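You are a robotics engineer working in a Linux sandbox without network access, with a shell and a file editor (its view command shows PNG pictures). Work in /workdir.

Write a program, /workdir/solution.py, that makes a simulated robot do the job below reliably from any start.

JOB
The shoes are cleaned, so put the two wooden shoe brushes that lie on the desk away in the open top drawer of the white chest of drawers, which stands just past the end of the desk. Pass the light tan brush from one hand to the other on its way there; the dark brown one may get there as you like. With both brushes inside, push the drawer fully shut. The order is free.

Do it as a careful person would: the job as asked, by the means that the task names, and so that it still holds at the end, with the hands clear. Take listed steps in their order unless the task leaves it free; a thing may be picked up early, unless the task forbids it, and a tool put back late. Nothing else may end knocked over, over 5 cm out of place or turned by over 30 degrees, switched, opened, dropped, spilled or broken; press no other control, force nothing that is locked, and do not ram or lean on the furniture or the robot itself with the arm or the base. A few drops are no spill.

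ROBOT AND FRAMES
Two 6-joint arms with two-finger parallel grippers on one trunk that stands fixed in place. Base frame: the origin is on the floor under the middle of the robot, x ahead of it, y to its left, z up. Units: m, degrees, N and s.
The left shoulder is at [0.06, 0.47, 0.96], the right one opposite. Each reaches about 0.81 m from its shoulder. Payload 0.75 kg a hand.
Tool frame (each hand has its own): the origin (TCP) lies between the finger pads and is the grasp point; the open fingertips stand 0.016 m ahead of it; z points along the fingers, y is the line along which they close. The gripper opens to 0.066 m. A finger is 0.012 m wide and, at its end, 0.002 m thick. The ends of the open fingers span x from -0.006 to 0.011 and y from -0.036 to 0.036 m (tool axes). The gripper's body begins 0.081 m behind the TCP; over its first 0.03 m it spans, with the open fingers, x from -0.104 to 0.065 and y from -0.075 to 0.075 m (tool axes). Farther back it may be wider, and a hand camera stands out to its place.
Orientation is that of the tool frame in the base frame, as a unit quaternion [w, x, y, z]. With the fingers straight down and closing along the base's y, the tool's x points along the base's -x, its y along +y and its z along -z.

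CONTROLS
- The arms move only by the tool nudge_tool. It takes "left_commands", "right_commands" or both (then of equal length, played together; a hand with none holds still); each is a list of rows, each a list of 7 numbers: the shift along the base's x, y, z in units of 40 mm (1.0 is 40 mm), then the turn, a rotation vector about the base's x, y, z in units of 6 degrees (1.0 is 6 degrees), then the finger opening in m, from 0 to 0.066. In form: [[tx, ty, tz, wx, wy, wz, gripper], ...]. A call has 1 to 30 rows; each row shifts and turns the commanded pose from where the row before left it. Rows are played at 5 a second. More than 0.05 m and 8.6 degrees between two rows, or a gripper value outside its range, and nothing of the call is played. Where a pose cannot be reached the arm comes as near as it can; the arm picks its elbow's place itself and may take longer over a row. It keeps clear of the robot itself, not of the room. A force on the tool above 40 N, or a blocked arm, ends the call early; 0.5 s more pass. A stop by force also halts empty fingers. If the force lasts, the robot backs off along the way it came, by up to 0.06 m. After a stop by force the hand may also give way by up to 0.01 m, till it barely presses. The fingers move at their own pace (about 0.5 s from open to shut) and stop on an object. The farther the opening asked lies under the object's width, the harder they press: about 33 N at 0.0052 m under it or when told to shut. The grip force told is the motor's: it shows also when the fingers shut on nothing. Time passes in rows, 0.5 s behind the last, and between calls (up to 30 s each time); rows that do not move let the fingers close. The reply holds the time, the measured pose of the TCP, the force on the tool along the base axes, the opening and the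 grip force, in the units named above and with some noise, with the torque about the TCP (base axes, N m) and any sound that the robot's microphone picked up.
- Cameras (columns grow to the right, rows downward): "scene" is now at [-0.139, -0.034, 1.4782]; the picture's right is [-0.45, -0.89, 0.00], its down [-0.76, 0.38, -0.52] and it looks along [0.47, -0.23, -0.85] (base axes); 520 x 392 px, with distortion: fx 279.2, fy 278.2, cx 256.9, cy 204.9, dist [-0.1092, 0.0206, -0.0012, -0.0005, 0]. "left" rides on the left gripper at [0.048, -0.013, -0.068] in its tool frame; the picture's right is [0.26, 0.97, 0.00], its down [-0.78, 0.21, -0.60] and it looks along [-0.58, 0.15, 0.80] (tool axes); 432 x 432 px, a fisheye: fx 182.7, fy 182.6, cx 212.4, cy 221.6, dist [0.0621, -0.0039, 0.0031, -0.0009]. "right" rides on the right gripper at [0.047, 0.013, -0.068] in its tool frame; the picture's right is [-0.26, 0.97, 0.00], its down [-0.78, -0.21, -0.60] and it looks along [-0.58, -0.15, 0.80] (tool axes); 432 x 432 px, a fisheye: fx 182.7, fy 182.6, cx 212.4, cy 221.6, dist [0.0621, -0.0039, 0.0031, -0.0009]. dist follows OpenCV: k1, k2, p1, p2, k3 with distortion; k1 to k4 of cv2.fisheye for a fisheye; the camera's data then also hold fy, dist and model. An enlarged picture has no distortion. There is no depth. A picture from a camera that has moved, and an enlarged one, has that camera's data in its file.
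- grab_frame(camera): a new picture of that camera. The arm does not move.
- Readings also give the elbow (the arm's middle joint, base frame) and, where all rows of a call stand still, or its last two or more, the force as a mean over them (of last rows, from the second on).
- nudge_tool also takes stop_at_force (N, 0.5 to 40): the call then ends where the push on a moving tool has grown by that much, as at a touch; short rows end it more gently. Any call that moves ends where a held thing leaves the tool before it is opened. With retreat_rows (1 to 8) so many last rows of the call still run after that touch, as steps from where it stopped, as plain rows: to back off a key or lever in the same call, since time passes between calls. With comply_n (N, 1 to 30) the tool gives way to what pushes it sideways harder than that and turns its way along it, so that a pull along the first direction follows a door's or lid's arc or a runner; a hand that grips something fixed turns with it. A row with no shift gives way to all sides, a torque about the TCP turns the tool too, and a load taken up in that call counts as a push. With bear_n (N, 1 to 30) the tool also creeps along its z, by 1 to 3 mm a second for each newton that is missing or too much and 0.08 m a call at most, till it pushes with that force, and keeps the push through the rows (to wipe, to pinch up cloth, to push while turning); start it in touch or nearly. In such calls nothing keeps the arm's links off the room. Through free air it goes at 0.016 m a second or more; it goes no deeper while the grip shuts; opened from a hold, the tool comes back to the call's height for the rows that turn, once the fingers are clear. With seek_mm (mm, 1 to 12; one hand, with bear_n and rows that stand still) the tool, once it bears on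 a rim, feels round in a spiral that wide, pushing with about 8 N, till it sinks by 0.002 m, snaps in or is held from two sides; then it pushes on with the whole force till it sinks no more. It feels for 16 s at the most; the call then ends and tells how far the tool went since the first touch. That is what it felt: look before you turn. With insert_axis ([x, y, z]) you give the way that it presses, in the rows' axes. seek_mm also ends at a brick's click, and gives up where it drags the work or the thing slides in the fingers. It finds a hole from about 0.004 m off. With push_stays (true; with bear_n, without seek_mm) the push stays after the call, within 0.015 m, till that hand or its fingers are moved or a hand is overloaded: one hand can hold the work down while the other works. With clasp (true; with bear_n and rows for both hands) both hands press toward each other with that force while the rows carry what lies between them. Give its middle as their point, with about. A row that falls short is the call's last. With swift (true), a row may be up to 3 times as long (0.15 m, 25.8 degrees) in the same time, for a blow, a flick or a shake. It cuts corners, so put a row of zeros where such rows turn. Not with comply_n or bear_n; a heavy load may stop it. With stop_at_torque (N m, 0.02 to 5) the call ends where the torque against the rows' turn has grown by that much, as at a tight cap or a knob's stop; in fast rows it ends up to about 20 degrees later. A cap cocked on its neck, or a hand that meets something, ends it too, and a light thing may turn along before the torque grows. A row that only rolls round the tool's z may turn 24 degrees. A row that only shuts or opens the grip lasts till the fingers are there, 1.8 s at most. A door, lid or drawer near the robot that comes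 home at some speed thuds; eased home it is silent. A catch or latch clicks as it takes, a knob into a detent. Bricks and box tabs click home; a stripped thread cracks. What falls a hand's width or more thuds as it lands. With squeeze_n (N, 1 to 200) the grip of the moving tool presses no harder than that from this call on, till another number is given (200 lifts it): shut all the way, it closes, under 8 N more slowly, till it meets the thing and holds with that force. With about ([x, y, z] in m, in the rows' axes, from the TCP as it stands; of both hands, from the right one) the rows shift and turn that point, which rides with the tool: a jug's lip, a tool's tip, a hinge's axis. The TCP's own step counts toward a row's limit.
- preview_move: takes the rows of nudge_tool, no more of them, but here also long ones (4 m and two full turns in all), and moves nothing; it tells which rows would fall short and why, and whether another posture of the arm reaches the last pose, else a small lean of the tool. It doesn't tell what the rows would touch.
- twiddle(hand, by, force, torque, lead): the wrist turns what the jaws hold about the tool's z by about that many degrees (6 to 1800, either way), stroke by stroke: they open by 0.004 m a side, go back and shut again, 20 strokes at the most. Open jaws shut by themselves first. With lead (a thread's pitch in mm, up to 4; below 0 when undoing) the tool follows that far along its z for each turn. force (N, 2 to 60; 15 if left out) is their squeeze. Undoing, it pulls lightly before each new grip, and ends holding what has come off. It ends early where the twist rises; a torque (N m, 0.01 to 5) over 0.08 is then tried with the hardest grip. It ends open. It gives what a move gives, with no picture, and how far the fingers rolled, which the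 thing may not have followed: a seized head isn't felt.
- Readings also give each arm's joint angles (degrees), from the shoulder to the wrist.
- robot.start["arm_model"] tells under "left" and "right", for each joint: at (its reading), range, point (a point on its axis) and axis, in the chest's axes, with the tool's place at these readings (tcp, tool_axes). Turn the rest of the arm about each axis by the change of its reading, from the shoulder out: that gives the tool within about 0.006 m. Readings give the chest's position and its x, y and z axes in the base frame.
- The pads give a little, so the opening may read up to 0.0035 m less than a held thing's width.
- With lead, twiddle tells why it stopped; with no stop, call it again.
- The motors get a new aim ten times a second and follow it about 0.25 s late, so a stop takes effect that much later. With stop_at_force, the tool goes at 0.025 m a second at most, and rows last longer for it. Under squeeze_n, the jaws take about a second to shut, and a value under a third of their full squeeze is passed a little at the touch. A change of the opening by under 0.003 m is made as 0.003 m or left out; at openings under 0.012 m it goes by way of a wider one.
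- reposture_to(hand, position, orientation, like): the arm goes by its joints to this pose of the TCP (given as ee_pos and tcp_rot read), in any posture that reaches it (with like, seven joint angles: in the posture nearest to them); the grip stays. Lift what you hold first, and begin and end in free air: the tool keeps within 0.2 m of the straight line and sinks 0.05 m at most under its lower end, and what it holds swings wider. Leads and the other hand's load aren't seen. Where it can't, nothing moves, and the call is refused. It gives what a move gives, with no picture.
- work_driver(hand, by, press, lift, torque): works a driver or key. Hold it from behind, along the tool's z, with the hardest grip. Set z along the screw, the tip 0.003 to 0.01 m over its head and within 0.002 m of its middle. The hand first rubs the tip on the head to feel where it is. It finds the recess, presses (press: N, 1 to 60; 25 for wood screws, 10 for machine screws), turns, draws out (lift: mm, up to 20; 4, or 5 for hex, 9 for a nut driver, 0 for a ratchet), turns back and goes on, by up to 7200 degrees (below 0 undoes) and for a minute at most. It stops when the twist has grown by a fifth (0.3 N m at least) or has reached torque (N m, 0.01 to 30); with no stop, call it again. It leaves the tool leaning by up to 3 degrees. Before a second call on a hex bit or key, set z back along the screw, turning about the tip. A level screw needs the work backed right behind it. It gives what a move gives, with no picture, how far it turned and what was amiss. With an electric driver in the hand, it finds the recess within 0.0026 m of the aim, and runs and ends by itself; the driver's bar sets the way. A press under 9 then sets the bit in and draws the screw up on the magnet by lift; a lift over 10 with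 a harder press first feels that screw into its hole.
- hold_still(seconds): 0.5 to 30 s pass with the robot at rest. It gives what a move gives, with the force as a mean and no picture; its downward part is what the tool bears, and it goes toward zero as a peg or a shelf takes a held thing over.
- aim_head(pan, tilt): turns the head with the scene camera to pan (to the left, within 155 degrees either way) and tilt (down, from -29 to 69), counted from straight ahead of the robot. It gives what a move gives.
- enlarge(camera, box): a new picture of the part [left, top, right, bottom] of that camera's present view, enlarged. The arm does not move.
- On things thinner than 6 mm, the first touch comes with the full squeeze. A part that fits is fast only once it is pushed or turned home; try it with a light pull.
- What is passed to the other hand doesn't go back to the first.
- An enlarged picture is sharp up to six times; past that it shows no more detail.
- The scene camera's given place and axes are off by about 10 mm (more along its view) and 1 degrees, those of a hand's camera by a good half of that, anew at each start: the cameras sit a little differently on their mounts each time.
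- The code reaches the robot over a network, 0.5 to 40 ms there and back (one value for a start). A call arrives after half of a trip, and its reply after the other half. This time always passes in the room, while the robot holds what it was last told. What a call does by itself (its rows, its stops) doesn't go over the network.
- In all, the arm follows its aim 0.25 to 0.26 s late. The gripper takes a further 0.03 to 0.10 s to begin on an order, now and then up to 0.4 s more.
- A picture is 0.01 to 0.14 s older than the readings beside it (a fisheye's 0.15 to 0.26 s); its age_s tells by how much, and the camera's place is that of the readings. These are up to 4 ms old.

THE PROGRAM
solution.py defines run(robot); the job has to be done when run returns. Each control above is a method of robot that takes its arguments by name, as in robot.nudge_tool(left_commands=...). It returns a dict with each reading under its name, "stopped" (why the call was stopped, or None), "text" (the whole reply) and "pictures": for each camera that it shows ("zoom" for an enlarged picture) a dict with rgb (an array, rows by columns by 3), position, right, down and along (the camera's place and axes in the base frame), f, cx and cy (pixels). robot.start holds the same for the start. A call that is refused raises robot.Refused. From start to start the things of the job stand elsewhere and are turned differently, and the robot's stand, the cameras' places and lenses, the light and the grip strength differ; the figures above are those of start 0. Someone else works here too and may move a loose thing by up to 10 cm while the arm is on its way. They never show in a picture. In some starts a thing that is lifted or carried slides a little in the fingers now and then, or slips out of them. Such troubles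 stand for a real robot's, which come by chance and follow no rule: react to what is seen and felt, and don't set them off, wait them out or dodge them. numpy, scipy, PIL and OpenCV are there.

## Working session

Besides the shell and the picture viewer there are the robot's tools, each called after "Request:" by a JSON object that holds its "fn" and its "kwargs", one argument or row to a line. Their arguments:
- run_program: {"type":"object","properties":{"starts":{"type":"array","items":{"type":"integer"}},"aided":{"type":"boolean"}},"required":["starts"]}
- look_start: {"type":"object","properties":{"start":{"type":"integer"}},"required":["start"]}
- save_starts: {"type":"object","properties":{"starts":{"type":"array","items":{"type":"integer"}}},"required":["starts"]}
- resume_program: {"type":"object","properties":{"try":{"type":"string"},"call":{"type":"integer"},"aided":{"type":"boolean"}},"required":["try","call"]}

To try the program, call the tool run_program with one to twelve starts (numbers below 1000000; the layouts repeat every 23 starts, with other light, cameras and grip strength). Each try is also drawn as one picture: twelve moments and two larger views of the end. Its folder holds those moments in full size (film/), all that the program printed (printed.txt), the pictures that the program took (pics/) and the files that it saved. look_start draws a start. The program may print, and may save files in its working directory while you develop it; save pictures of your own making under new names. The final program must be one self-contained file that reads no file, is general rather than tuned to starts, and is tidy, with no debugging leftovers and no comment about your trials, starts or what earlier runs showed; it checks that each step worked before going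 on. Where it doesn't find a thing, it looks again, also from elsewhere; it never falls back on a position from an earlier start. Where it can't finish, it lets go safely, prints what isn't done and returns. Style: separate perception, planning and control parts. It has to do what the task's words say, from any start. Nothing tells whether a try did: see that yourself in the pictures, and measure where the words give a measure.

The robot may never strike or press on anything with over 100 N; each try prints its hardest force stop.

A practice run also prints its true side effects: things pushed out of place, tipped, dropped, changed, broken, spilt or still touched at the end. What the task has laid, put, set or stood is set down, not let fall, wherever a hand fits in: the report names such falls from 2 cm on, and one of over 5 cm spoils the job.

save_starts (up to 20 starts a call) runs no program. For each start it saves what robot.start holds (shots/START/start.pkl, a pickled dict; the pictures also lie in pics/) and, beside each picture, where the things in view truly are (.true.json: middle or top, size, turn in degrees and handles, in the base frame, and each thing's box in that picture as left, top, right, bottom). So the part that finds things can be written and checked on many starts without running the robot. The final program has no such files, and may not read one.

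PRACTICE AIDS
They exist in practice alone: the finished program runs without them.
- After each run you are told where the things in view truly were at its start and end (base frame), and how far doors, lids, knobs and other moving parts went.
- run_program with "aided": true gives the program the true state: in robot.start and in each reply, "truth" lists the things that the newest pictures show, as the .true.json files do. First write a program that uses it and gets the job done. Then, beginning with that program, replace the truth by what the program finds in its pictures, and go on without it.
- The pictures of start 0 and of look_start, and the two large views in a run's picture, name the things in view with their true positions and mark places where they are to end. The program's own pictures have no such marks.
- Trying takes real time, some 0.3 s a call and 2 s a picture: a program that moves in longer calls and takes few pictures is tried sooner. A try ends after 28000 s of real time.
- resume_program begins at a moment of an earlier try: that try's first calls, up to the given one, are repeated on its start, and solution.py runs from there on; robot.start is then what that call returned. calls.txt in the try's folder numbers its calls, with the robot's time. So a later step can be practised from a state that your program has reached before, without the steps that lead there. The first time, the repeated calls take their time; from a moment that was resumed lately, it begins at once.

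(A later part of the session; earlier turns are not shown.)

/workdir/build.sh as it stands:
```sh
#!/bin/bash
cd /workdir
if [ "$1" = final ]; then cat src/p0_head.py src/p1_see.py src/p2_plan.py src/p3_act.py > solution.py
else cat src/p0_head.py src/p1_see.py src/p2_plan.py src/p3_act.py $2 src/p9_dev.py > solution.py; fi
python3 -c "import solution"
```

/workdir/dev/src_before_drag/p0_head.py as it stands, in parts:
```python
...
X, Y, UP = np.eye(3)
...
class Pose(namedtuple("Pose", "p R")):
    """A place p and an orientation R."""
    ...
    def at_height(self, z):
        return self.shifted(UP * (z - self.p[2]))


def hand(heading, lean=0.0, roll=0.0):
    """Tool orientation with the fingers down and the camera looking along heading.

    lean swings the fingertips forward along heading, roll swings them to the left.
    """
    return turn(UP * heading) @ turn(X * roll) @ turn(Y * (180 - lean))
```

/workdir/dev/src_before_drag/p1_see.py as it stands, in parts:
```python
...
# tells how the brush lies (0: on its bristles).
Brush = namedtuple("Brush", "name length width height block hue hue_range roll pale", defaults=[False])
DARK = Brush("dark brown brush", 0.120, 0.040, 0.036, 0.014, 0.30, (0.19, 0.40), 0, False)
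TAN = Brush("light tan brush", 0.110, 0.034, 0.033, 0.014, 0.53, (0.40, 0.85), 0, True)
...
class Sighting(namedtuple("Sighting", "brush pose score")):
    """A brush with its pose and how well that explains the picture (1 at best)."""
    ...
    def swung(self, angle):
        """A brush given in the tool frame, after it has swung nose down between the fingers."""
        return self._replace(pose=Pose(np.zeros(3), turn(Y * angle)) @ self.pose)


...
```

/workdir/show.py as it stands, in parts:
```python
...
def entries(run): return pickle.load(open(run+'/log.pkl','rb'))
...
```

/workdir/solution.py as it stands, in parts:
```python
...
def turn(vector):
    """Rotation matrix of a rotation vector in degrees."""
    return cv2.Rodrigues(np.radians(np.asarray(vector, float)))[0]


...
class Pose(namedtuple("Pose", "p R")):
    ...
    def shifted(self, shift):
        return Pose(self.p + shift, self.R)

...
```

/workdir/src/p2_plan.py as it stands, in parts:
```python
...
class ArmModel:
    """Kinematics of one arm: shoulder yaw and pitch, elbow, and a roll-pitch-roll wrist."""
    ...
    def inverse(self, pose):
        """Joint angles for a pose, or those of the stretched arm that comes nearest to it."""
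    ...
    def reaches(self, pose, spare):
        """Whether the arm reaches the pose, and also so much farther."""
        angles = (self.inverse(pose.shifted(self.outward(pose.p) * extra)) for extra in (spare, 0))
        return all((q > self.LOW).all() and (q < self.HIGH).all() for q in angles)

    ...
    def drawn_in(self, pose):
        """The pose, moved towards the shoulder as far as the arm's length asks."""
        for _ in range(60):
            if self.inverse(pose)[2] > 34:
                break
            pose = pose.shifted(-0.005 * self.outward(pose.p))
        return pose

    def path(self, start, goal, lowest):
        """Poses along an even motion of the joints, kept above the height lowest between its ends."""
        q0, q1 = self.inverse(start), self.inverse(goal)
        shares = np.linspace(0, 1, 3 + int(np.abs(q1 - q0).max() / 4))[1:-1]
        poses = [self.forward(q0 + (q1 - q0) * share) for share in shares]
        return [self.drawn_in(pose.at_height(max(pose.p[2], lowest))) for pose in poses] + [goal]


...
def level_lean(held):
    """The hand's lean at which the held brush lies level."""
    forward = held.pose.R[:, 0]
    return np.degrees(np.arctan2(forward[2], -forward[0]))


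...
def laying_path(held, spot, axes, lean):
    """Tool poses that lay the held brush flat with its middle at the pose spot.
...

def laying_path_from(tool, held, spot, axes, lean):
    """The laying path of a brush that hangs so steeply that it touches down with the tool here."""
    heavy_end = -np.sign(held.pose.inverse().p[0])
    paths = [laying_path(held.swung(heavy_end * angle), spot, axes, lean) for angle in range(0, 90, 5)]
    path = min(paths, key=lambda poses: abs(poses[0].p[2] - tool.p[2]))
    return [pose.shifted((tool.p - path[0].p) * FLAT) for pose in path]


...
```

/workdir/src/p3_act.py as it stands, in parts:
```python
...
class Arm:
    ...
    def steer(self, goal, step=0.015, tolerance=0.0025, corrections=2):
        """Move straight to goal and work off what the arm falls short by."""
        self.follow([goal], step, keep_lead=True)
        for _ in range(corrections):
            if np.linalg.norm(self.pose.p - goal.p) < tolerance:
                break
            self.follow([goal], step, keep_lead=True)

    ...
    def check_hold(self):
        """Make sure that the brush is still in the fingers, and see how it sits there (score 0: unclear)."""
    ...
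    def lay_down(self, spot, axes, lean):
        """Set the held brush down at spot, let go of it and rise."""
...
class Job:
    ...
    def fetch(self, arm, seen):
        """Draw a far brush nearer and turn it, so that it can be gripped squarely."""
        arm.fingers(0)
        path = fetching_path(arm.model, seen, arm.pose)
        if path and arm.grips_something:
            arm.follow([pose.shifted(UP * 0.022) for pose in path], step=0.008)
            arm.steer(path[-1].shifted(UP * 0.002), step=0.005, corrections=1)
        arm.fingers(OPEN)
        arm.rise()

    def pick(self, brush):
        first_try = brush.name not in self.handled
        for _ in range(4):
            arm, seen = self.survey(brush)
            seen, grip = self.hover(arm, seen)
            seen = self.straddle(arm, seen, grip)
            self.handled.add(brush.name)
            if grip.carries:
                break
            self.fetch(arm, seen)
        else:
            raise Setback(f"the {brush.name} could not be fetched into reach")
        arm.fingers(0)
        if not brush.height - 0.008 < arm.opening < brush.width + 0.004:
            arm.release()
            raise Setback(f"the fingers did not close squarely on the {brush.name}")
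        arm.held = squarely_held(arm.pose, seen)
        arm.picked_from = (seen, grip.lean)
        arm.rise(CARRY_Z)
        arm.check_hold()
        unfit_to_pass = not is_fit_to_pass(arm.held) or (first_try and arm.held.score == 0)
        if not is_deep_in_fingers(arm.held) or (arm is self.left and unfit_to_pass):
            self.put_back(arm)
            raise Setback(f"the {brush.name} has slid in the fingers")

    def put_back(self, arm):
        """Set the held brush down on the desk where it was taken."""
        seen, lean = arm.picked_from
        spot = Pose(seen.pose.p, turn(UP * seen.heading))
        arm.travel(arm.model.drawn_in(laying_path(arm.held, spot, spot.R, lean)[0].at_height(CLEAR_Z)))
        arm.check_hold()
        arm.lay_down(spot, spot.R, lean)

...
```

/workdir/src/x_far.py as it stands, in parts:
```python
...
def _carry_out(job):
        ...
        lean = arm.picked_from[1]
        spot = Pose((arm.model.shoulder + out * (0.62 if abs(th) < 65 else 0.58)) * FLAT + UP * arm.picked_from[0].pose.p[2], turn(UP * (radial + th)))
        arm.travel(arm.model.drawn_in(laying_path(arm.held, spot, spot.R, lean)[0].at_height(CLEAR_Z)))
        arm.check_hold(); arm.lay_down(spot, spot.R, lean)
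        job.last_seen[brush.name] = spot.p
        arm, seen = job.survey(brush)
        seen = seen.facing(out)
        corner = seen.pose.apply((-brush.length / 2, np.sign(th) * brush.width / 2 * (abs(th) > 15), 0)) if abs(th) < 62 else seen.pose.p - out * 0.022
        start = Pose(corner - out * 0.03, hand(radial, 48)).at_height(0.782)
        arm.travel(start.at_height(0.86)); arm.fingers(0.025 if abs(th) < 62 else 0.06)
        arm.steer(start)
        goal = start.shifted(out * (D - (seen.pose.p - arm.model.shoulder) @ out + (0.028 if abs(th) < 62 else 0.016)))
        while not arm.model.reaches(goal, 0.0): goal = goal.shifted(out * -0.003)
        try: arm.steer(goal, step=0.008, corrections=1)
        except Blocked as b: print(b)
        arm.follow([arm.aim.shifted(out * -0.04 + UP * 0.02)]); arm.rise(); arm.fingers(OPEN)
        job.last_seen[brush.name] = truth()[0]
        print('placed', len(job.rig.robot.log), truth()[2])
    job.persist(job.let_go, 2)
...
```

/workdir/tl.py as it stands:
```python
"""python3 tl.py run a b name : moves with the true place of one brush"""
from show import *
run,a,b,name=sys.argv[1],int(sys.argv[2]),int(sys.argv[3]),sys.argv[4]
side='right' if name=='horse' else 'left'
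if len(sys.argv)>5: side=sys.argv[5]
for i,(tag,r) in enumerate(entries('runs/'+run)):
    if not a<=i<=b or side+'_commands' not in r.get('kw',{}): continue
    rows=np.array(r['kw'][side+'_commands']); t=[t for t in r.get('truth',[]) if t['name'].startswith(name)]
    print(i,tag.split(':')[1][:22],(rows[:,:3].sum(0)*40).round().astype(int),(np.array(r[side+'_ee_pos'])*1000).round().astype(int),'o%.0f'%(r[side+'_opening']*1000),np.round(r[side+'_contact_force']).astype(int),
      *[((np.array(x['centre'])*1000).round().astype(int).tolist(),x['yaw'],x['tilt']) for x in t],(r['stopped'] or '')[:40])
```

```bash
cd /workdir && python3 tl.py 023_start50 5 47 horse; python3 - <<'E'
from show import *
E=entries('runs/023_start50')
r=E[-1][1]; print(r['text'][:400]); print(np.round(r['kw']['right_commands'],2)[:, :6].tolist()); print(E[-4][1]['right_joint angles'], r['right_joint angles'])
E
```

```text
5 travel<survey<pick [ 361  135 -120] [ 724 -333  957] o66 [-29  -6  -5] ([790, -321, 768], -29.0, 0) 
8 travel<hover<pick [ 35  37 -87] [ 760 -297  875] o66 [6 0 4] ([790, -321, 768], -29.0, 0) 
11 steer<straddle<pick [ -5  -5 -49] [ 754 -299  825] o66 [-10  -1   4] ([790, -321, 768], -29.0, 0) 
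12 steer<straddle<pick [ 1 -3  0] [ 753 -302  823] o66 [-15  -2   3] ([790, -321, 768], -29.0, 0) 
13 steer<straddle<pick [2 0 0] [ 754 -303  819] o66 [-27  -6   4] ([790, -321, 768], -29.0, 0) 
16 steer<straddle<pick [  3  -1 -37] [ 756 -304  783] o66 [-22  -4   7] ([790, -321, 768], -29.0, 0) 
17 steer<straddle<pick [0 0 0] [ 759 -304  786] o66 [9 3 3] ([790, -321, 768], -29.0, 0) 
20 fingers<fetch<pick [0 0 0] [ 760 -304  786] o42 [4 1 5] ([804, -306, 768], -10.0, 0) 
21 fetch<pick<_carry_out [-100  -24   51] [ 656 -328  816] o42 [20  1 -9] ([690, -300, 794], 31.0, 4) 
22 steer<fetch<pick [  2  -3 -28] [ 660 -331  811] o42 [-6  0  6] ([695, -303, 791], 33.0, 1) 
23 steer<fetch<pick [ -2   0 -10] [ 660 -332  803] o42 [ 0 -2  3] ([695, -305, 781], 31.0, 0) 
24 fingers<fetch<pick [0 0 0] [ 660 -332  801] o66 [-4 -1  3] ([695, -305, 768], 31.0, 0) 
25 rise<fetch<pick [  2   2 160] [ 662 -327  934] o66 [-2  1 -8] ([695, -305, 768], 31.0, 0) 
26 travel<survey<pick [59 -5  0] [ 721 -336  958] o66 [-16  -3   0] ([695, -305, 768], 31.0, 0) 
29 travel<hover<pick [-49  28 -92] [ 669 -309  844] o66 [30  5 -3] ([695, -305, 768], 31.0, 0) 
32 steer<straddle<pick [  1  -8 -37] [ 672 -316  824] o66 [14  2  2] ([695, -305, 768], 31.0, 0) 
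33 steer<straddle<pick [ -2  -1 -12] [ 671 -317  819] o66 [-13  -3   2] ([695, -305, 768], 31.0, 0) 
34 steer<straddle<pick [0 0 0] [ 669 -317  817] o66 [-24  -4   2] ([695, -305, 768], 31.0, 0) 
37 steer<straddle<pick [  3  -1 -37] [ 670 -316  781] o66 [-22  -4   4] ([695, -305, 768], 31.0, 0) 
38 steer<straddle<pick [ 2 -1  0] [ 674 -317  781] o66 [10  2  3] ([695, -305, 768], 31.0, 0) 
39 steer<straddle<pick [-3  0  0] [ 673 -318  780] o66 [7 2 1] ([695, -305, 768], 31.0, 0) 
42 fingers<pick<_carry_ou [0 0 0] [ 671 -318  778] o39 [-12  -2   2] ([694, -304, 768], 31.0, 0) 
43 rise<pick<_carry_out [  0   3 228] [ 675 -315 1006] o39 [-29  -5  -8] ([699, -299, 998], 30.0, 4) 
46 travel<_carry_out<_run [-15 -62 -50] [ 668 -343 1007] o39 [-12  -1  -2] ([688, -322, 997], 45.0, 4) 
time_s: 104.5
left_ee_pos: [0.3597, 0.5207, 1.0574]
left_tcp_rot: [-0.004, -0.002, 1.0, -0.012]
left_contact_force: [0.8, 0.7, -0.2]
left_ft_torque: [0.01, -0.03, 0.02]
left_opening: 0.0659
left_grasp_force: 0.2
left_joint angles: [-10.5, -10.0, 0.0, 101.7, 1.3, 89.1, -10.4]
left_elbow: [0.067, 0.471, 1.2658]
right_ee_pos: [0.6682, -0.3426, 1.0067]
right_tcp_rot: [0.183, -0.357, 0.91, 0.107]
right
[[-0.02, -0.12, 0.0, -0.07, 0.07, 0.44], [-0.02, -0.12, 0.0, -0.05, 0.06, 0.44], [-0.02, -0.12, 0.0, -0.04, 0.05, 0.45], [-0.02, -0.12, 0.0, -0.03, 0.04, 0.45], [-0.02, -0.11, 0.0, -0.02, 0.03, 0.45], [-0.03, -0.11, 0.0, -0.01, 0.02, 0.45], [-0.03, -0.11, 0.0, 0.0, 0.01, 0.45], [-0.03, -0.11, 0.0, 0.01, 0.0, 0.45], [-0.03, -0.11, 0.0, 0.03, -0.01, 0.45], [-0.15, -0.13, 0.0, 0.04, -0.02, 0.45], [-0.03, -0.11, 0.0, 0.05, -0.03, 0.45], [-0.03, -0.11, 0.0, 0.06, -0.04, 0.45], [-0.03, -0.11, 0.0, 0.07, -0.05, 0.45], [0.05, -0.04, -0.62, 0.04, -0.03, 0.22], [0.05, -0.04, -0.62, 0.04, -0.03, 0.22]]
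[10.9, 46.6, 0.0, 31.3, 10.9, 78.0, -17.0] [6.4, 54.7, 0.0, 15.0, 17.1, 92.6, -33.0]
```

```bash
cd /workdir && sed -i 's/arm.steer(path\[-1\].shifted(UP \* 0.002), step=0.005, corrections=1)/arm.steer(path[-1].shifted(UP * 0.002), step=0.005)/' src/p3_act.py && (cat src/x_far.py; echo "FAR_DARK = False") > dev/x.py; ./build.sh dev dev/x.py
```

```text
(no output)
```

Request:
{"fn": "run_program", "kwargs": {
  "starts": [4,8],
  "aided": true
}}

```text
start 4: the simulator could not run this start; take another

start 8: the program crashed; ended at 133 s after 100 calls; force stops 0; side effects: none; picture: runs/024_start8/film.png
truly, at the start (base frame, m): horsehair buffing brush middle [0.704, -0.312, 0.768], turned -140.0 degrees; top chest drawer inside top [0.16, -0.851, 0.692], turned 180.0 degrees; crepe suede brush middle [0.756, 0.565, 0.766], turned 170.0 degrees; top chest drawer middle [0.16, -0.791, 0.723], slid to 0.2 (shut 0.0, open 0.343)
truly, at the end (base frame, m): horsehair buffing brush middle [0.704, -0.312, 0.768], turned -140.0 degrees; top chest drawer inside top [0.16, -0.851, 0.692], turned 180.0 degrees; crepe suede brush middle [0.648, 0.651, 0.766], turned -103.0 degrees; top chest drawer middle [0.16, -0.791, 0.723], slid to 0.2 (shut 0.0, open 0.343)
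truly, parts that move: top chest drawer slides from 0 (shut) to 343 (open) mm: 200 at the start, 200 to 200 on the way, 200 at the end; lint roller drum turns from 0 (shut) to 360 (open) degrees: 0 at the start, 0 to 0 on the way, 0 at the end
plan ligh [0.76  0.576 0.762] -15 0 (40, 0, 0) -0.033 True
Setback: the light tan brush has been moved
plan ligh [0.697 0.557 0.764] -15 0 (40, 0, 0) -0.033 True
Setback: the light tan brush has slid in the fingers
plan ligh [0.701 0.554 0.765] -17 0 (40, 0, 0) -0.033 True
  picked True 81 D 0.638 th -22 tilt 4
Traceback (most recent call last):
  File "solution.py", line 1479, in run
    try: _run(L)
         ~~~~^^^
  File "solution.py", line 1407, in run
    job.carry_out()
    ~~~~~~~~~~~~~^^
  File "solution.py", line 1439, in _carry_out
    arm.travel(start.at_height(0.86)); arm.fingers(0.025 if abs(th) < 62 else 0.06)
                                       ~~~~~~~~~~~^^^^^^^^^^^^^^^^^^^^^^^^^^^^^^^^^
  File "solution.py", line 996, in fingers
    self.follow([self.aim, self.aim], squeeze_n=FULL_SQUEEZE)
    ~~~~~~~~~~~^^^^^^^^^^^^^^^^^^^^^^^^^^^^^^^^^^^^^^^^^^^^^^
  File "solution.py", line 951, in follow
    raise Blocked(reply["stopped"] or f"the {self.side} hand cannot reach its goal")
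<run_path>.Blocked: stopped in row 2 (left hand): the arm was blocked; the commanded pose is now the measured one
```

```bash
cd /workdir && python3 show.py 024_start8 0 100 | cut -c1-170 | awk 'NR>=18' 
```

```text
23 look<look_again<hover find_lying ligh r0 [687 545 758] h-15 pitch-1 s0.97 T[693 550 766] 171
24 steer<straddle<pick l n4 d[-9 -11 -48] p[655 556 804] o65.9 g0 F[3 2 4] q[85 49 24 -70]
25 steer<straddle<pick l n1 d[0 -2 -1] p[655 553 802] o65.9 g0 F[4 2 4] q[85 50 24 -70]
27 look<look_again<straddle find_lying ligh r0 [690 535 760] h-15 pitch-2 s0.94 T[693 550 766] 171
28 steer<straddle<pick l n1 d[3 -9 3] p[657 544 802] o65.9 g0 F[5 2 3] q[85 51 23 -71]
29 steer<straddle<pick l n1 d[1 0 3] p[655 544 800] o65.9 g0 F[-14 -3 4] q[85 49 24 -68]
30 steer<straddle<pick l n1 d[3 0 5] p[657 542 803] o65.9 g0 F[-12 -3 4] q[84 48 24 -68]
32 look<look_again<straddle find_lying ligh r0 [689 537 761] h-15 pitch-1 s0.93 T[693 550 766] 171
33 steer<straddle<pick l n1 d[0 3 3] p[659 543 804] o65.9 g0 F[9 2 -1] q[84 49 24 -69]
34 steer<straddle<pick l n1 d[-2 2 2] p[657 546 803] o65.9 g0 F[13 2 -3] q[84 49 24 -69]
35 steer<straddle<pick l n1 d[0 -1 3] p[656 546 802] o65.9 g0 F[12 2 -5] q[84 49 24 -68]
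37 look<look_again<straddle find_lying ligh r0 [690 536 761] h-15 pitch-1 s0.94 T[693 550 766] 171
38 steer<straddle<pick l n4 d[2 -1 -35] p[660 547 785] o65.9 g0 F[0 1 5] q[85 57 21 -78]
39 steer<straddle<pick l n2 d[-3 -3 -17] p[656 544 768] o65.9 g0 F[-3 1 6] q[85 58 21 -78]
41 look<straddle<pick find_near ligh r0 [692 531 762] h-15 pitch-2 s0.89 T[693 550 766] 171
42 fingers<pick<_carry_out l n2 d[0 0 0] p[656 543 767] o32.3 g32 F[-8 -3 6] q[85 58 21 -79]
43 rise<pick<_carry_out l n10 d[-3 -1 221] p[654 541 957] o32.8 g32 F[0 -1 -9] q[74 27 46 -42]
45 look<check_hold<pick find_held:None
46 travel<put_back<pick l n4 d[0 -2 -50] p[655 541 938] o32.8 g33 F[3 2 5] q[79 30 39 -46]
48 look<check_hold<put_back find_held ligh r0 [685 533 910] h-16 pitch-40 s0.71
49 steer<lay_down<put_back l n3 d[31 -9 0] p[683 532 933] o32.8 g33 F[-22 -4 -2] q[71 25 40 -40]
50 steer<lay_down<put_back l n1 d[3 1 5] p[687 532 936] o32.8 g33 F[-23 -5 -2] q[70 25 40 -40]
51 lay_down<put_back<pick l n4 d[-5 0 -63] p[685 531 880] o32.6 g33 F[4 1 6] q[74 32 35 -48]
52 feel_towards<lay_down<put_back l n7 d[0 0 -32] p[685 531 848] o32.6 g34 F[5 0 6] q[75 36 31 -53]
53 steer<lay_down<put_back l n1 d[1 2 -13] p[685 536 836] o32.8 g33 F[4 2 5] q[76 36 28 -53]
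54 lay_down<put_back<pick l n14 d[-34 6 -71] p[654 535 768] o33.0 g7 F[4 0 5] q[86 61 20 -80]
55 fingers<release<lay_down l n2 d[0 0 0] p[654 531 768] o65.6 g0 F[4 -2 6] q[87 62 20 -82]
56 rise<lay_down<put_back l n9 d[0 -9 194] p[650 528 929] o65.9 g0 F[0 0 -10] q[80 30 40 -46]
57 fingers<release<recover r n2 d[0 0 0] p[340 -464 1053] o65.9 g0 F[0 0 0] q[107 0 88 1]
58 fingers<release<recover l n2 d[0 0 0] p[650 528 930] o65.9 g0 F[1 0 -9] q[80 30 40 -46]
59 travel<survey<pick l n13 d[-24 -2 -20] p[627 530 936] o65.9 g0 F[-22 -2 -4] q[63 2 67 -1]
61 look<survey<pick find_lying ligh r0 [701 554 765] h-17 pitch-0 s0.94 T[697 545 766] 169
62 travel<hover<pick l n17 d[39 34 -89] p[668 561 851] o65.9 g0 F[5 1 6] q[77 41 34 -62]
64 look<look_again<hover find_lying ligh r0 [691 540 757] h-17 pitch-1 s0.98 T[697 545 766] 169
65 steer<straddle<pick l n4 d[-9 -12 -49] p[659 552 804] o65.9 g0 F[5 2 6] q[83 50 26 -72]
66 steer<straddle<pick l n1 d[0 -3 -2] p[660 549 802] o65.9 g0 F[2 1 5] q[83 50 25 -71]
68 look<look_again<straddle find_lying ligh r0 [693 530 759] h-18 pitch-2 s0.94 T[697 545 766] 169
69 steer<straddle<pick l n1 d[3 -8 3] p[659 541 801] o65.9 g0 F[-8 -1 4] q[83 50 25 -71]
70 steer<straddle<pick l n1 d[3 -1 3] p[660 539 802] o65.9 g0 F[-17 -4 4] q[83 48 26 -69]
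71 steer<straddle<pick l n1 d[2 1 2] p[663 538 805] o65.9 g0 F[-12 -2 6] q[82 49 26 -70]
73 look<look_again<straddle find_lying ligh r0 [694 532 761] h-17 pitch-2 s0.94 T[697 545 766] 169
74 steer<straddle<pick l n4 d[-1 3 -38] p[662 540 768] o65.9 g0 F[-18 -5 9] q[82 55 23 -77]
76 look<straddle<pick find_near ligh r0 [695 527 761] h-16 pitch-1 s0.89 T[697 545 766] 169
77 fingers<pick<_carry_out l n2 d[0 0 0] p[663 540 768] o33.0 g33 F[-14 -4 6] q[82 55 23 -77]
78 rise<pick<_carry_out l n10 d[-5 -2 219] p[660 538 956] o33.0 g33 F[0 -1 -9] q[71 28 48 -44]
80 look<check_hold<pick find_held ligh r0 [695 528 949] h-19 pitch-4 s0.86
81 travel<_carry_out<_run_code l n30 d[-18 59 0] p[642 599 984] o33.0 g33 F[-27 1 -7] q[52 -31 74 63]
82 travel<_carry_out<_run_code l n4 d[1 7 -50] p[644 607 939] o33.0 g33 F[4 0 4] q[58 -40 68 80]
84 look<check_hold<_carry_out find_held ligh r0 [659 637 934] h64 pitch0 s0.85
85 steer<lay_down<_carry_out l n1 d[1 2 0] p[643 608 934] o33.0 g33 F[-27 0 -3] q[57 -40 69 80]
86 steer<lay_down<_carry_out l n1 d[2 1 4] p[646 608 938] o33.0 g33 F[-27 0 -2] q[56 -40 70 80]
87 lay_down<_carry_out<_run_code l n4 d[-4 -1 -63] p[643 607 881] o33.0 g33 F[5 0 5] q[64 -42 62 86]
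88 feel_towards<lay_down<_carry_out l n18 d[0 0 -90] p[642 608 790] o33.0 g33 F[4 -1 5] q[66 -47 54 95]
89 steer<lay_down<_carry_out l n1 d[3 1 -13] p[644 608 782] o33.0 g32 F[-24 -3 12] q[64 -48 54 96]
90 steer<lay_down<_carry_out l n1 d[1 0 -4] p[646 609 782] o33.0 g32 F[-26 -2 14] q[63 -48 55 96]
91 lay_down<_carry_out<_run_code l n4 d[-1 0 -17] p[649 610 781] o33.0 g33 F[-27 -5 25] q[62 -48 55 96]
92 lay_down<_carry_out<_run_code l n1 d[0 0 12] p[650 610 782] o33.0 g33 F[-4 -1 14] q[62 -48 55 96]
93 fingers<release<lay_down l n2 d[0 0 0] p[652 606 780] o65.1 g0 F[17 -1 9] q[62 -48 54 95]
94 rise<lay_down<_carry_out l n8 d[6 -4 191] p[649 604 926] o65.9 g0 F[-1 0 -9] q[56 -40 68 78]
95 travel<survey<_carry_out l n21 d[-54 18 -20] p[597 624 916] o65.9 g0 F[24 6 -1] q[67 1 66 -1]
97 look<survey<_carry_out find_lying ligh r0 [647 658 773] h67 pitch-0 s0.97 T[648 651 766] -103
98 travel<_carry_out<_run_code l n30 d[27 56 6] p[624 682 921] o65.9 g0 F[18 5 -8] q[99 -114 18 114]
99 travel<_carry_out<_run_code l n11 d[-44 -75 -76] p[577 608 851] o65.9 g0 F[16 2 -8] q[111 -170 2 166]
100 fingers<_carry_out<_run_code l n2 d[0 0 0] p[577 607 851] o25.0 g0 F[2 -7 1] q[111 -174 2 166] STOP stopped in row 2 (left hand): the arm was blocked;
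```

```bash
cd /workdir && python3 - <<'E'
p='src/x_far.py'; s=open(p).read()
s=s.replace("hand(radial, 48)).at_height(0.782)","hand(radial, 25)).at_height(0.778)")
s=s.replace("        while not arm.model.reaches(goal","        goal = Pose(goal.p + UP * 0.004, hand(radial, 47))\n        while not arm.model.reaches(goal")
s=s.replace("arm.steer(goal, step=0.008, corrections=1)","arm.steer(goal, step=0.008, corrections=0)")
open(p,'w').write(s)
E
(cat src/x_far.py; echo "FAR_DARK = False") > dev/x.py; ./build.sh dev dev/x.py
```

```text
(no output)
```

Request:
{"fn": "run_program", "kwargs": {
  "starts": [8,50],
  "aided": true
}}

```text
start 8: the program ran to its end; ended at 64 s after 59 calls; force stops 2, the hardest at 40 N; side effects: shoe brush is still touched; shoe brush does not stay where it was left; picture: runs/025_start8/film.png
truly, at the start (base frame, m): horsehair buffing brush middle [0.704, -0.312, 0.768], turned -140.0 degrees; top chest drawer inside top [0.16, -0.851, 0.692], turned 180.0 degrees; crepe suede brush middle [0.756, 0.565, 0.766], turned 170.0 degrees; top chest drawer middle [0.16, -0.791, 0.723], slid to 0.2 (shut 0.0, open 0.343)
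truly, at the end (base frame, m): horsehair buffing brush middle [0.704, -0.312, 0.768], turned -140.0 degrees; top chest drawer inside top [0.16, -0.851, 0.692], turned 180.0 degrees; crepe suede brush middle [0.793, 0.543, 0.853], turned 160.0 degrees; top chest drawer middle [0.16, -0.791, 0.723], slid to 0.2 (shut 0.0, open 0.343); lint roller drum middle [0.775, 0.183, 0.776], turned to 0.0 degrees (shut 0.0, open 360.0); lint roller middle [0.718, 0.183, 0.776], turned 0.0 degrees; cotton neck scarf middle [1.101, 0.34, 0.763], its own corners [[0.903, 0.153, 0.767], [1.269, 0.149, 0.764], [1.285, 0.508, 0.764], [0.919, 0.513, 0.763]], 100% lying open; felt pressing mat middle [1.1, 0.34, 0.756], turned 0.0 degrees
truly, parts that move: top chest drawer slides from 0 (shut) to 343 (open) mm: 200 at the start, 200 to 200 on the way, 200 at the end; lint roller drum turns from 0 (shut) to 360 (open) degrees: 0 at the start, 0 to 0 on the way, 0 at the end
plan ligh [0.76  0.576 0.762] -15 0 (40, 0, 0) -0.033 True
Setback: the left hand cannot reach its goal
Setback: stopped in row 3 (left hand): the force on the tool passed its limit at 40 N (the readings are from after the stop); the commanded pose is now the measured one
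Setback: stopped in row 1 (left hand): the force on the tool passed its limit at 40 N (the readings are from after the stop); the commanded pose is now the measured one
  picked False 42 D 0.712 th -27 tilt 59
Setback: the left hand cannot reach its goal
Setback: the left hand cannot reach its goal
Not done: the dark brown brush is not in the drawer; the light tan brush is not in the drawer; the light tan brush was not passed from hand to hand; the drawer is not shut.

start 50: the simulator could not run this start; take another
```

```bash
cd /workdir && python3 show.py 025_start8 5 60 | cut -c1-190
```

```text
6 look<survey<pick find_lying ligh r0 [760 576 762] h-15 pitch-1 s0.95 T[756 565 766] 170
7 travel<hover<pick l n13 d[32 27 -91] p[727 582 847] o65.9 g0 F[5 1 5] q[53 30 42 -48]
9 look<look_again<hover find_lying ligh r0 [751 562 757] h-15 pitch-1 s0.98 T[756 565 766] 170
10 steer<straddle<pick l n4 d[-7 -12 -44] p[719 574 803] o65.9 g0 F[5 3 6] q[60 35 34 -53]
11 steer<straddle<pick l n1 d[0 -4 -1] p[720 570 802] o65.9 g0 F[4 2 4] q[60 35 33 -53]
13 look<look_again<straddle find_lying ligh r0 [754 552 759] h-15 pitch-2 s0.95 T[756 565 766] 170
14 steer<straddle<pick l n1 d[3 -9 2] p[720 561 800] o65.9 g0 F[-20 -4 5] q[60 34 33 -52]
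15 steer<straddle<pick l n1 d[2 0 4] p[722 561 803] o65.9 g0 F[-26 -6 5] q[59 33 34 -51]
17 look<look_again<straddle find_lying ligh r0 [755 553 761] h-15 pitch-2 s0.95 T[756 565 766] 170
18 steer<straddle<pick l n4 d[1 1 -36] p[723 559 768] o65.9 g0 F[-16 -4 6] q[59 37 31 -56]
19 steer<straddle<pick l n1 d[0 2 -1] p[724 560 767] o65.9 g0 F[-25 -8 8] q[59 37 31 -56]
21 look<straddle<pick find_near ligh r0 [756 549 761] h-14 pitch-1 s0.89 T[756 565 766] 170
22 fingers<pick<_carry_out l n2 d[0 0 0] p[724 562 768] o33.0 g33 F[-17 -5 6] q[58 36 31 -55]
23 rise<pick<_carry_out l n9 d[-4 -1 217] p[723 561 950] o33.0 g33 F[0 -2 -8] q[42 23 59 -36]
25 look<check_hold<pick find_held:None
26 travel<put_back<pick l n5 d[-1 -4 -50] p[721 560 907] o33.0 g33 F[31 8 -3] q[51 24 50 -38]
28 look<check_hold<put_back find_held ligh r0 [735 556 863] h-21 pitch-63 s0.69
29 steer<lay_down<put_back l n3 d[40 -20 -6] p[760 539 924] o33.0 g34 F[-33 -6 -4] q[37 20 51 -32]
30 steer<lay_down<put_back l n2 d[1 0 -18] p[762 539 907] o33.0 g33 F[-35 -5 -2] q[34 19 52 -30]
31 lay_down<put_back<pick l n3 d[16 4 -36] p[774 539 876] o33.0 g33 F[-19 -5 2] q[17 19 59 -29]
32 fingers<release<recover r n2 d[0 0 0] p[340 -464 1053] o65.9 g0 F[0 0 0] q[107 0 88 1]
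33 rise<recover<_carry_out l n3 d[-25 -2 54] p[758 539 843] o33.0 g33 F[-14 -2 3] q[30 20 54 -32] STOP stopped in row 3 (left hand): the force on the too
34 fingers<release<recover r n2 d[0 0 0] p[340 -464 1053] o65.9 g0 F[0 1 0] q[107 0 88 1]
35 rise<recover<_carry_out l n4 d[-20 -2 87] p[740 534 898] o33.0 g33 F[27 5 -4] q[36 19 59 -30]
36 travel<put_back<recover l n5 d[18 2 0] p[756 540 927] o33.0 g34 F[-32 -5 -2] q[34 18 55 -30]
38 look<check_hold<put_back find_held ligh r0 [774 536 880] h-15 pitch-61 s0.63
39 steer<lay_down<put_back l n1 d[-2 0 0] p[755 539 909] o33.0 g33 F[29 6 1] q[36 19 53 -30]
40 steer<lay_down<put_back l n1 d[-1 1 14] p[754 538 909] o33.0 g33 F[29 4 -3] q[37 19 53 -31]
41 steer<lay_down<put_back l n1 d[0 2 0] p[753 539 910] o33.0 g33 F[-27 -6 -4] q[38 19 52 -31] STOP stopped in row 1 (left hand): the force on the too
42 fingers<release<recover r n2 d[0 0 0] p[340 -464 1053] o65.9 g0 F[-1 0 1] q[107 0 88 1]
43 travel<put_back<recover l n4 d[1 1 20] p[755 539 940] o33.0 g33 F[-15 -3 0] q[36 19 54 -30]
45 look<check_hold<put_back find_held ligh r0 [773 536 894] h-15 pitch-60 s0.65
46 steer<lay_down<put_back l n1 d[0 1 0] p[755 540 938] o33.0 g33 F[-35 -7 -4] q[35 18 55 -29]
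47 lay_down<put_back<recover l n4 d[26 1 -59] p[778 543 878] o33.0 g33 F[-17 -2 3] q[16 18 57 -28]
48 feel_towards<lay_down<put_back l n2 d[0 0 -9] p[781 543 874] o33.0 g33 F[3 0 4] q[16 18 56 -28]
49 steer<lay_down<put_back l n2 d[-1 -2 -16] p[777 540 846] o33.0 g33 F[12 2 0] q[20 19 54 -30]
50 steer<lay_down<put_back l n1 d[3 1 12] p[776 540 842] o33.0 g33 F[16 3 -1] q[21 19 54 -30]
51 fingers<release<recover r n2 d[0 0 0] p[340 -464 1053] o65.9 g0 F[-1 -1 0] q[107 0 88 1]
52 rise<recover<_carry_out l n4 d[-25 -2 88] p[754 535 913] o33.0 g33 F[27 5 -4] q[33 19 56 -29]
53 travel<put_back<recover l n4 d[4 2 0] p[756 538 940] o33.0 g33 F[-32 -6 -4] q[33 19 56 -30]
55 look<check_hold<put_back find_held ligh r0 [774 535 897] h-16 pitch-62 s0.82
56 steer<lay_down<put_back l n1 d[-5 0 0] p[752 539 914] o33.0 g33 F[38 7 -1] q[37 19 54 -30]
57 steer<lay_down<put_back l n2 d[-1 -1 26] p[751 538 932] o33.0 g33 F[0 0 -9] q[36 19 54 -30]
58 steer<lay_down<put_back l n1 d[0 0 2] p[752 539 941] o33.0 g33 F[38 7 0] q[38 19 53 -30]
59 lay_down<put_back<recover l n6 d[33 3 -88] p[778 542 890] o33.0 g33 F[-19 -3 1] q[17 18 57 -29]
```

```bash
cd /workdir && python3 - <<'E'
p='src/p2_plan.py'; s=open(p).read()
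s=s.replace("if self.inverse(pose)[2] > 34:","if self.inverse(pose)[2] > 42:")
s=s.replace('''        """The pose, moved towards the shoulder as far as the arm's length asks."""''','''        """The pose, moved towards the shoulder till the elbow is well bent."""''')
s=s.replace('''def laying_path_from(''','''def spot_within_reach(model, held, spot, lean):
    """The spot, moved towards the shoulder as far as laying the held brush there asks."""
    first = laying_path(held, spot, spot.R, lean)[0]
    return spot.shifted(model.drawn_in(first.shifted(UP * 0.02)).p - first.p - UP * 0.02)


def laying_path_from(''')
open(p,'w').write(s)
p='src/p3_act.py'; s=open(p).read()
s=s.replace('''        """Set the held brush down on the desk where it was taken."""''','''        """Set the held brush down on the desk, as near as can be to where it was taken."""''')
s=s.replace('''        arm.check_hold()
        arm.lay_down(spot, spot.R, lean)''','''        arm.check_hold()
        arm.lay_down(spot_within_reach(arm.model, arm.held, spot, lean), spot.R, lean)''')
import re
s=re.sub(r"\n *print\('plan'.*","",s); s=re.sub(r"\n *print\('shut at'.*","",s)
open(p,'w').write(s)
p='src/p1_see.py'; s=open(p).read()
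s=s.replace(', defaults=[False])',')')
open(p,'w').write(s)
E
./build.sh final; grep -n "while\|print(\|open(" solution.py | cut -c1-150; awk 'length>120' solution.py | wc -l; python3 -m pyflakes solution.py 2>&1 | head; python3 - <<'E'
from solution import *
m=ArmModel('left')
for swing in (0,30,60,85):
    held=Sighting(TAN, Pose(hand(0, 40).T @ np.array([0.033, 0, -0.0065]), hand(0, 40).T), 1).swung(-swing)
    spot=Pose(np.array([0.756,0.549,0.761]),turn(UP*-14))
    s=spot_within_reach(m,held,spot,40); path=laying_path(held,s,s.R,40)
    print(swing,round(level_lean(held)),s.p.round(3),[int(m.inverse(p)[2]) for p in path],path[0].p.round(3), m.inverse(path[0].at_height(0.871))[2].round())
E
```

```text
731:    return list(itertools.takewhile(lambda step: model.reaches(step, 0.002), steps))
1377:                print(f"Setback: {setback}")
1413:    print("Not done: " + "; ".join(undone) + "." if undone else "Both brushes are in the drawer and it is shut.")
0
python3.13: No module named pyflakes
0 40 [0.756 0.549 0.761] [59, 59] [0.724 0.557 0.768] 58.0
30 10 [0.756 0.549 0.761] [65, 63, 62, 60, 59] [0.71  0.56  0.775] 64.0
60 -20 [0.756 0.549 0.761] [70, 69, 68, 66, 65, 63, 62, 60, 59] [0.694 0.564 0.775] 70.0
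85 -45 [0.756 0.549 0.761] [74, 73, 72, 71, 69, 68, 66, 65, 63, 62, 60, 59] [0.682 0.567 0.768] 74.0
```

```bash
cd /workdir && python3 - <<'E'
from solution import *
m=ArmModel('left')
for swing in (30,60,85):
    held=Sighting(TAN, Pose(hand(0, 40).T @ np.array([0.033, 0, -0.0065]), hand(0, 40).T), 1).swung(swing)
    spot=Pose(np.array([0.756,0.549,0.761]),turn(UP*-14))
    s=spot_within_reach(m,held,spot,40); path=laying_path(held,s,s.R,40)
    print(swing,round(level_lean(held)),s.p.round(3),[int(m.inverse(p)[2]) for p in path],[int(m.inverse(p)[4]) for p in path],path[0].p.round(3), m.inverse(path[0].at_height(0.871))[2].round())
E
```

```text
30 70 [0.756 0.549 0.761] [49, 53, 55, 58, 59] [37, 34, 32, 30, 29] [0.747 0.551 0.808] 47.0
60 100 [0.726 0.546 0.761] [44, 50, 55, 60, 63, 66, 69, 70, 71] [40, 37, 35, 32, 30, 28, 27, 25, 24] [0.756 0.539 0.832] 42.0
85 125 [0.691 0.544 0.761] [43, 50, 56, 61, 66, 70, 73, 76, 79, 81, 82, 83] [40, 37, 35, 33, 31, 29, 27, 25, 24, 23, 21, 20] [0.759 0.527 0.834] 42.0
```

Request:
{"fn": "run_program", "kwargs": {
  "starts": [100,119,127,150,152,157],
  "aided": false
}}

```text
start 100: the program ran to its end; ended at 187 s after 133 calls; force stops 0; side effects: none; picture: runs/026_start100/film.png
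truly, at the start (base frame, m): horsehair buffing brush middle [0.704, -0.312, 0.768], turned -140.0 degrees; top chest drawer inside top [0.16, -0.851, 0.692], turned 180.0 degrees; crepe suede brush middle [0.756, 0.565, 0.766], turned 170.0 degrees; top chest drawer middle [0.16, -0.791, 0.723], slid to 0.2 (shut 0.0, open 0.343)
truly, at the end (base frame, m): crepe suede brush middle [0.206, -0.965, 0.708], turned -180.0 degrees; top chest drawer middle [0.16, -0.991, 0.723], slid to -0.0 (shut 0.0, open 0.343)
truly, parts that move: top chest drawer slides from 0 (shut) to 343 (open) mm: 200 at the start, -0 to 231.4 on the way, -0 at the end; desk lamp switch slides from 0 (shut) to 2 (open) mm: -0 at the start, -0 to -0 on the way, -0 at the end; lint roller drum turns from 0 (shut) to 360 (open) degrees: 0 at the start, 0 to 0 on the way, 0 at the end; second chest drawer slides from 0 (shut) to 343 (open) mm: 0 at the start, 0 to 0 on the way, 0 at the end
Both brushes are in the drawer and it is shut.

start 119: the program ran to its end; ended at 191 s after 123 calls; force stops 0; side effects: none; picture: runs/026_start119/film.png
truly, at the start (base frame, m): horsehair buffing brush middle [0.714, -0.345, 0.768], turned -30.0 degrees; top chest drawer inside top [0.11, -0.851, 0.692], turned 180.0 degrees; crepe suede brush middle [0.731, 0.541, 0.766], turned -133.0 degrees; top chest drawer middle [0.11, -0.791, 0.723], slid to 0.2 (shut 0.0, open 0.343)
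truly, at the end (base frame, m): crepe suede brush middle [0.16, -0.96, 0.708], turned 179.0 degrees; top chest drawer middle [0.11, -0.991, 0.723], slid to -0.0 (shut 0.0, open 0.343)
truly, parts that move: top chest drawer slides from 0 (shut) to 343 (open) mm: 200 at the start, -0 to 227.9 on the way, -0 at the end; desk lamp switch slides from 0 (shut) to 2 (open) mm: -0 at the start, -0 to -0 on the way, -0 at the end; second chest drawer slides from 0 (shut) to 343 (open) mm: 0 at the start, 0 to 0 on the way, 0 at the end; lint roller drum turns from 0 (shut) to 360 (open) degrees: 0 at the start, 0 to 0 on the way, 0 at the end
Both brushes are in the drawer and it is shut.

start 127: the program ran to its end; ended at 226 s after 156 calls; force stops 0; side effects: none; picture: runs/026_start127/film.png
truly, at the start (base frame, m): horsehair buffing brush middle [0.735, -0.35, 0.768], turned -102.0 degrees; top chest drawer inside top [0.11, -0.851, 0.692], turned 180.0 degrees; crepe suede brush middle [0.59, 0.586, 0.766], turned -90.0 degrees; top chest drawer middle [0.11, -0.791, 0.723], slid to 0.2 (shut 0.0, open 0.343)
truly, at the end (base frame, m): crepe suede brush middle [0.152, -0.961, 0.708], turned 179.0 degrees; top chest drawer middle [0.11, -0.991, 0.723], slid to -0.0 (shut 0.0, open 0.343)
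truly, parts that move: top chest drawer slides from 0 (shut) to 343 (open) mm: 200 at the start, -0 to 229.5 on the way, -0 at the end; desk lamp switch slides from 0 (shut) to 2 (open) mm: -0 at the start, -0 to -0 on the way, -0 at the end; lint roller drum turns from 0 (shut) to 360 (open) degrees: 0 at the start, 0 to 0 on the way, 0 at the end; second chest drawer slides from 0 (shut) to 343 (open) mm: 0 at the start, 0 to 0 on the way, 0 at the end; third chest drawer slides from 0 (shut) to 343 (open) mm: 0 at the start, 0 to 0 on the way, 0 at the end
Both brushes are in the drawer and it is shut.

start 150: the program ran to its end; ended at 321 s after 230 calls; force stops 1, the hardest at 40 N; side effects: none; picture: runs/026_start150/film.png
truly, at the start (base frame, m): horsehair buffing brush middle [0.735, -0.35, 0.768], turned -102.0 degrees; top chest drawer inside top [0.11, -0.851, 0.692], turned 180.0 degrees; top chest drawer middle [0.11, -0.791, 0.723], slid to 0.2 (shut 0.0, open 0.343)
truly, at the end (base frame, m): horsehair buffing brush middle [0.735, -0.331, 0.768], turned -102.0 degrees; top chest drawer inside top [0.11, -0.821, 0.692], turned 180.0 degrees; crepe suede brush middle [0.31, -0.729, 0.708], turned 178.0 degrees; top chest drawer middle [0.11, -0.76, 0.723], slid to 0.2303 (shut 0.0, open 0.343)
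truly, parts that move: top chest drawer slides from 0 (shut) to 343 (open) mm: 200 at the start, 200 to 230.3 on the way, 230.3 at the end; desk lamp switch slides from 0 (shut) to 2 (open) mm: -0 at the start, -0 to -0 on the way, -0 at the end; spray bottle trigger turns from 0 (shut) to 20 (open) degrees: -0 at the start, -0 to -0 on the way, -0 at the end; lint roller drum turns from 0 (shut) to 360 (open) degrees: 0 at the start, 0 to 0 on the way, 0 at the end; second chest drawer slides from 0 (shut) to 343 (open) mm: 0 at the start, 0 to 0 on the way, 0 at the end
Setback: stopped in row 5 (right hand): the force on the tool passed its limit at 40 N (the readings are from after the stop); the commanded pose is now the measured one
Setback: the dark brown brush is not between the fingers
Setback: the dark brown brush is not between the fingers
Setback: the dark brown brush is not between the fingers
Setback: the dark brown brush is not between the fingers
Setback: the dark brown brush is not between the fingers
Setback: the dark brown brush is not between the fingers
Setback: the dark brown brush is not between the fingers
Not done: the dark brown brush is not in the drawer; the drawer is not shut.

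start 152: the program ran to its end; ended at 229 s after 158 calls; force stops 0; side effects: none; picture: runs/026_start152/film.png
truly, at the start (base frame, m): horsehair buffing brush middle [0.687, -0.411, 0.768], turned 40.0 degrees; top chest drawer inside top [0.11, -0.951, 0.692], turned 180.0 degrees; crepe suede brush middle [0.724, 0.346, 0.766], turned 58.0 degrees; top chest drawer middle [0.11, -0.891, 0.723], slid to 0.2 (shut 0.0, open 0.343)
truly, at the end (base frame, m): crepe suede brush middle [0.156, -1.06, 0.708], turned 0.0 degrees; top chest drawer middle [0.11, -1.091, 0.723], slid to -0.0 (shut 0.0, open 0.343)
truly, parts that move: top chest drawer slides from 0 (shut) to 343 (open) mm: 200 at the start, -0 to 231.9 on the way, -0 at the end; desk lamp switch slides from 0 (shut) to 2 (open) mm: -0 at the start, -0 to -0 on the way, -0 at the end; lint roller drum turns from 0 (shut) to 360 (open) degrees: 0 at the start, 0 to 0 on the way, 0 at the end; second chest drawer slides from 0 (shut) to 343 (open) mm: 0 at the start, 0 to 0 on the way, 0 at the end
Both brushes are in the drawer and it is shut.

start 157: the program ran to its end; ended at 233 s after 166 calls; force stops 0; side effects: none; picture: runs/026_start157/film.png
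truly, at the start (base frame, m): horsehair buffing brush middle [0.729, -0.409, 0.768], turned 160.0 degrees; top chest drawer inside top [0.11, -0.901, 0.692], turned 180.0 degrees; crepe suede brush middle [0.742, 0.513, 0.766], turned -74.0 degrees; top chest drawer middle [0.11, -0.841, 0.723], slid to 0.2 (shut 0.0, open 0.343)
truly, at the end (base frame, m): crepe suede brush middle [0.156, -1.007, 0.708], turned 4.0 degrees; top chest drawer middle [0.11, -1.041, 0.723], slid to -0.0 (shut 0.0, open 0.343)
truly, parts that move: top chest drawer slides from 0 (shut) to 343 (open) mm: 200 at the start, -0 to 229.9 on the way, -0 at the end; desk lamp switch slides from 0 (shut) to 2 (open) mm: -0 at the start, -0 to -0 on the way, -0 at the end; lint roller drum turns from 0 (shut) to 360 (open) degrees: 0 at the start, 0 to 0 on the way, 0 at the end; second chest drawer slides from 0 (shut) to 343 (open) mm: 0 at the start, 0 to 0 on the way, 0 at the end
Both brushes are in the drawer and it is shut.
```

```bash
cd /workdir && cp solution.py dev/final_v1.py && ls runs/026_start150 runs/026_start150/pics | head -40 && head -60 runs/026_start150/calls.txt | tr '\n' ';' && cat runs/026_start150/pics/$(ls runs/026_start150/pics | grep json | sed -n 8p) | head -c 900
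```

```text
runs/026_start150:
calls.txt
film
film.png
pics
printed.txt
solution.py

runs/026_start150/pics:
000_left.json
000_left.png
000_right.json
000_right.png
000_scene.json
000_scene.png
007_scene.json
007_scene.png
010_right.json
010_right.png
025_right.json
025_right.png
030_scene.json
030_scene.png
033_right.json
033_right.png
038_right.json
038_right.png
043_right.json
043_right.png
052_right.json
052_right.png
056_right.json
056_right.png
061_right.json
061_right.png
066_right.json
066_right.png
074_right.json
074_right.png
078_right.json
1 0.9 s nudge_tool;2 1.9 s nudge_tool;3 6.5 s nudge_tool;4 8.0 s aim_head;5 9.1 s hold_still;6 9.1 s grab_frame;7 12.9 s nudge_tool;8 13.9 s hold_still;9 14.0 s grab_frame;10 16.1 s nudge_tool;11 17.2 s nudge_tool;12 18.0 s nudge_tool;13 19.2 s nudge_tool;14 20.6 s nudge_tool;15 21.9 s nudge_tool;16 22.6 s nudge_tool;17 24.2 s nudge_tool;18 25.7 s nudge_tool;19 27.5 s nudge_tool;20 28.5 s hold_still;21 28.5 s grab_frame;22 31.8 s nudge_tool;23 33.6 s aim_head;24 34.6 s hold_still;25 34.6 s grab_frame;26 38.6 s nudge_tool;27 39.6 s hold_still;28 39.6 s grab_frame;29 45.4 s nudge_tool;30 46.4 s hold_still;31 46.5 s grab_frame;32 47.7 s nudge_tool;33 48.4 s nudge_tool;34 49.2 s nudge_tool;35 50.2 s hold_still;36 50.2 s grab_frame;37 52.2 s nudge_tool;38 53.1 s nudge_tool;39 54.1 s nudge_tool;40 55.6 s nudge_tool;41 60.8 s nudge_tool;42 61.8 s hold_still;43 61.9 s grab_frame;44 67.6 s nudge_tool;45 68.6 s hold_still;46 68.6 s grab_frame;47 70.0 s nudge_tool;48 70.8 s nudge_tool;49 71.5 s nudge_tool;50 72.6 s hold_still;51 72.6 s grab_frame;52 74.1 s nudge_tool;53 74.9 s nudge_tool;54 75.9 s hold_still;55 75.9 s grab_frame;56 76.9 s nudge_tool;57 77.9 s nudge_tool;58 79.8 s nudge_tool;59 85.0 s nudge_tool;60 86.0 s hold_still;{"position":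 [0.5987, -0.3357, 0.9684], "right": [0.0183, 0.9957, 0.0914], "down": [0.5353, -0.0869, 0.8402], "along": [0.8445, 0.0335, -0.5345], "f": 182.7, "cx": 212.4, "cy": 221.6, "fy": 182.6, "dist": [0.0621, -0.0039, 0.0031, -0.0009], "model": "fisheye", "age_s": 0.199}
```

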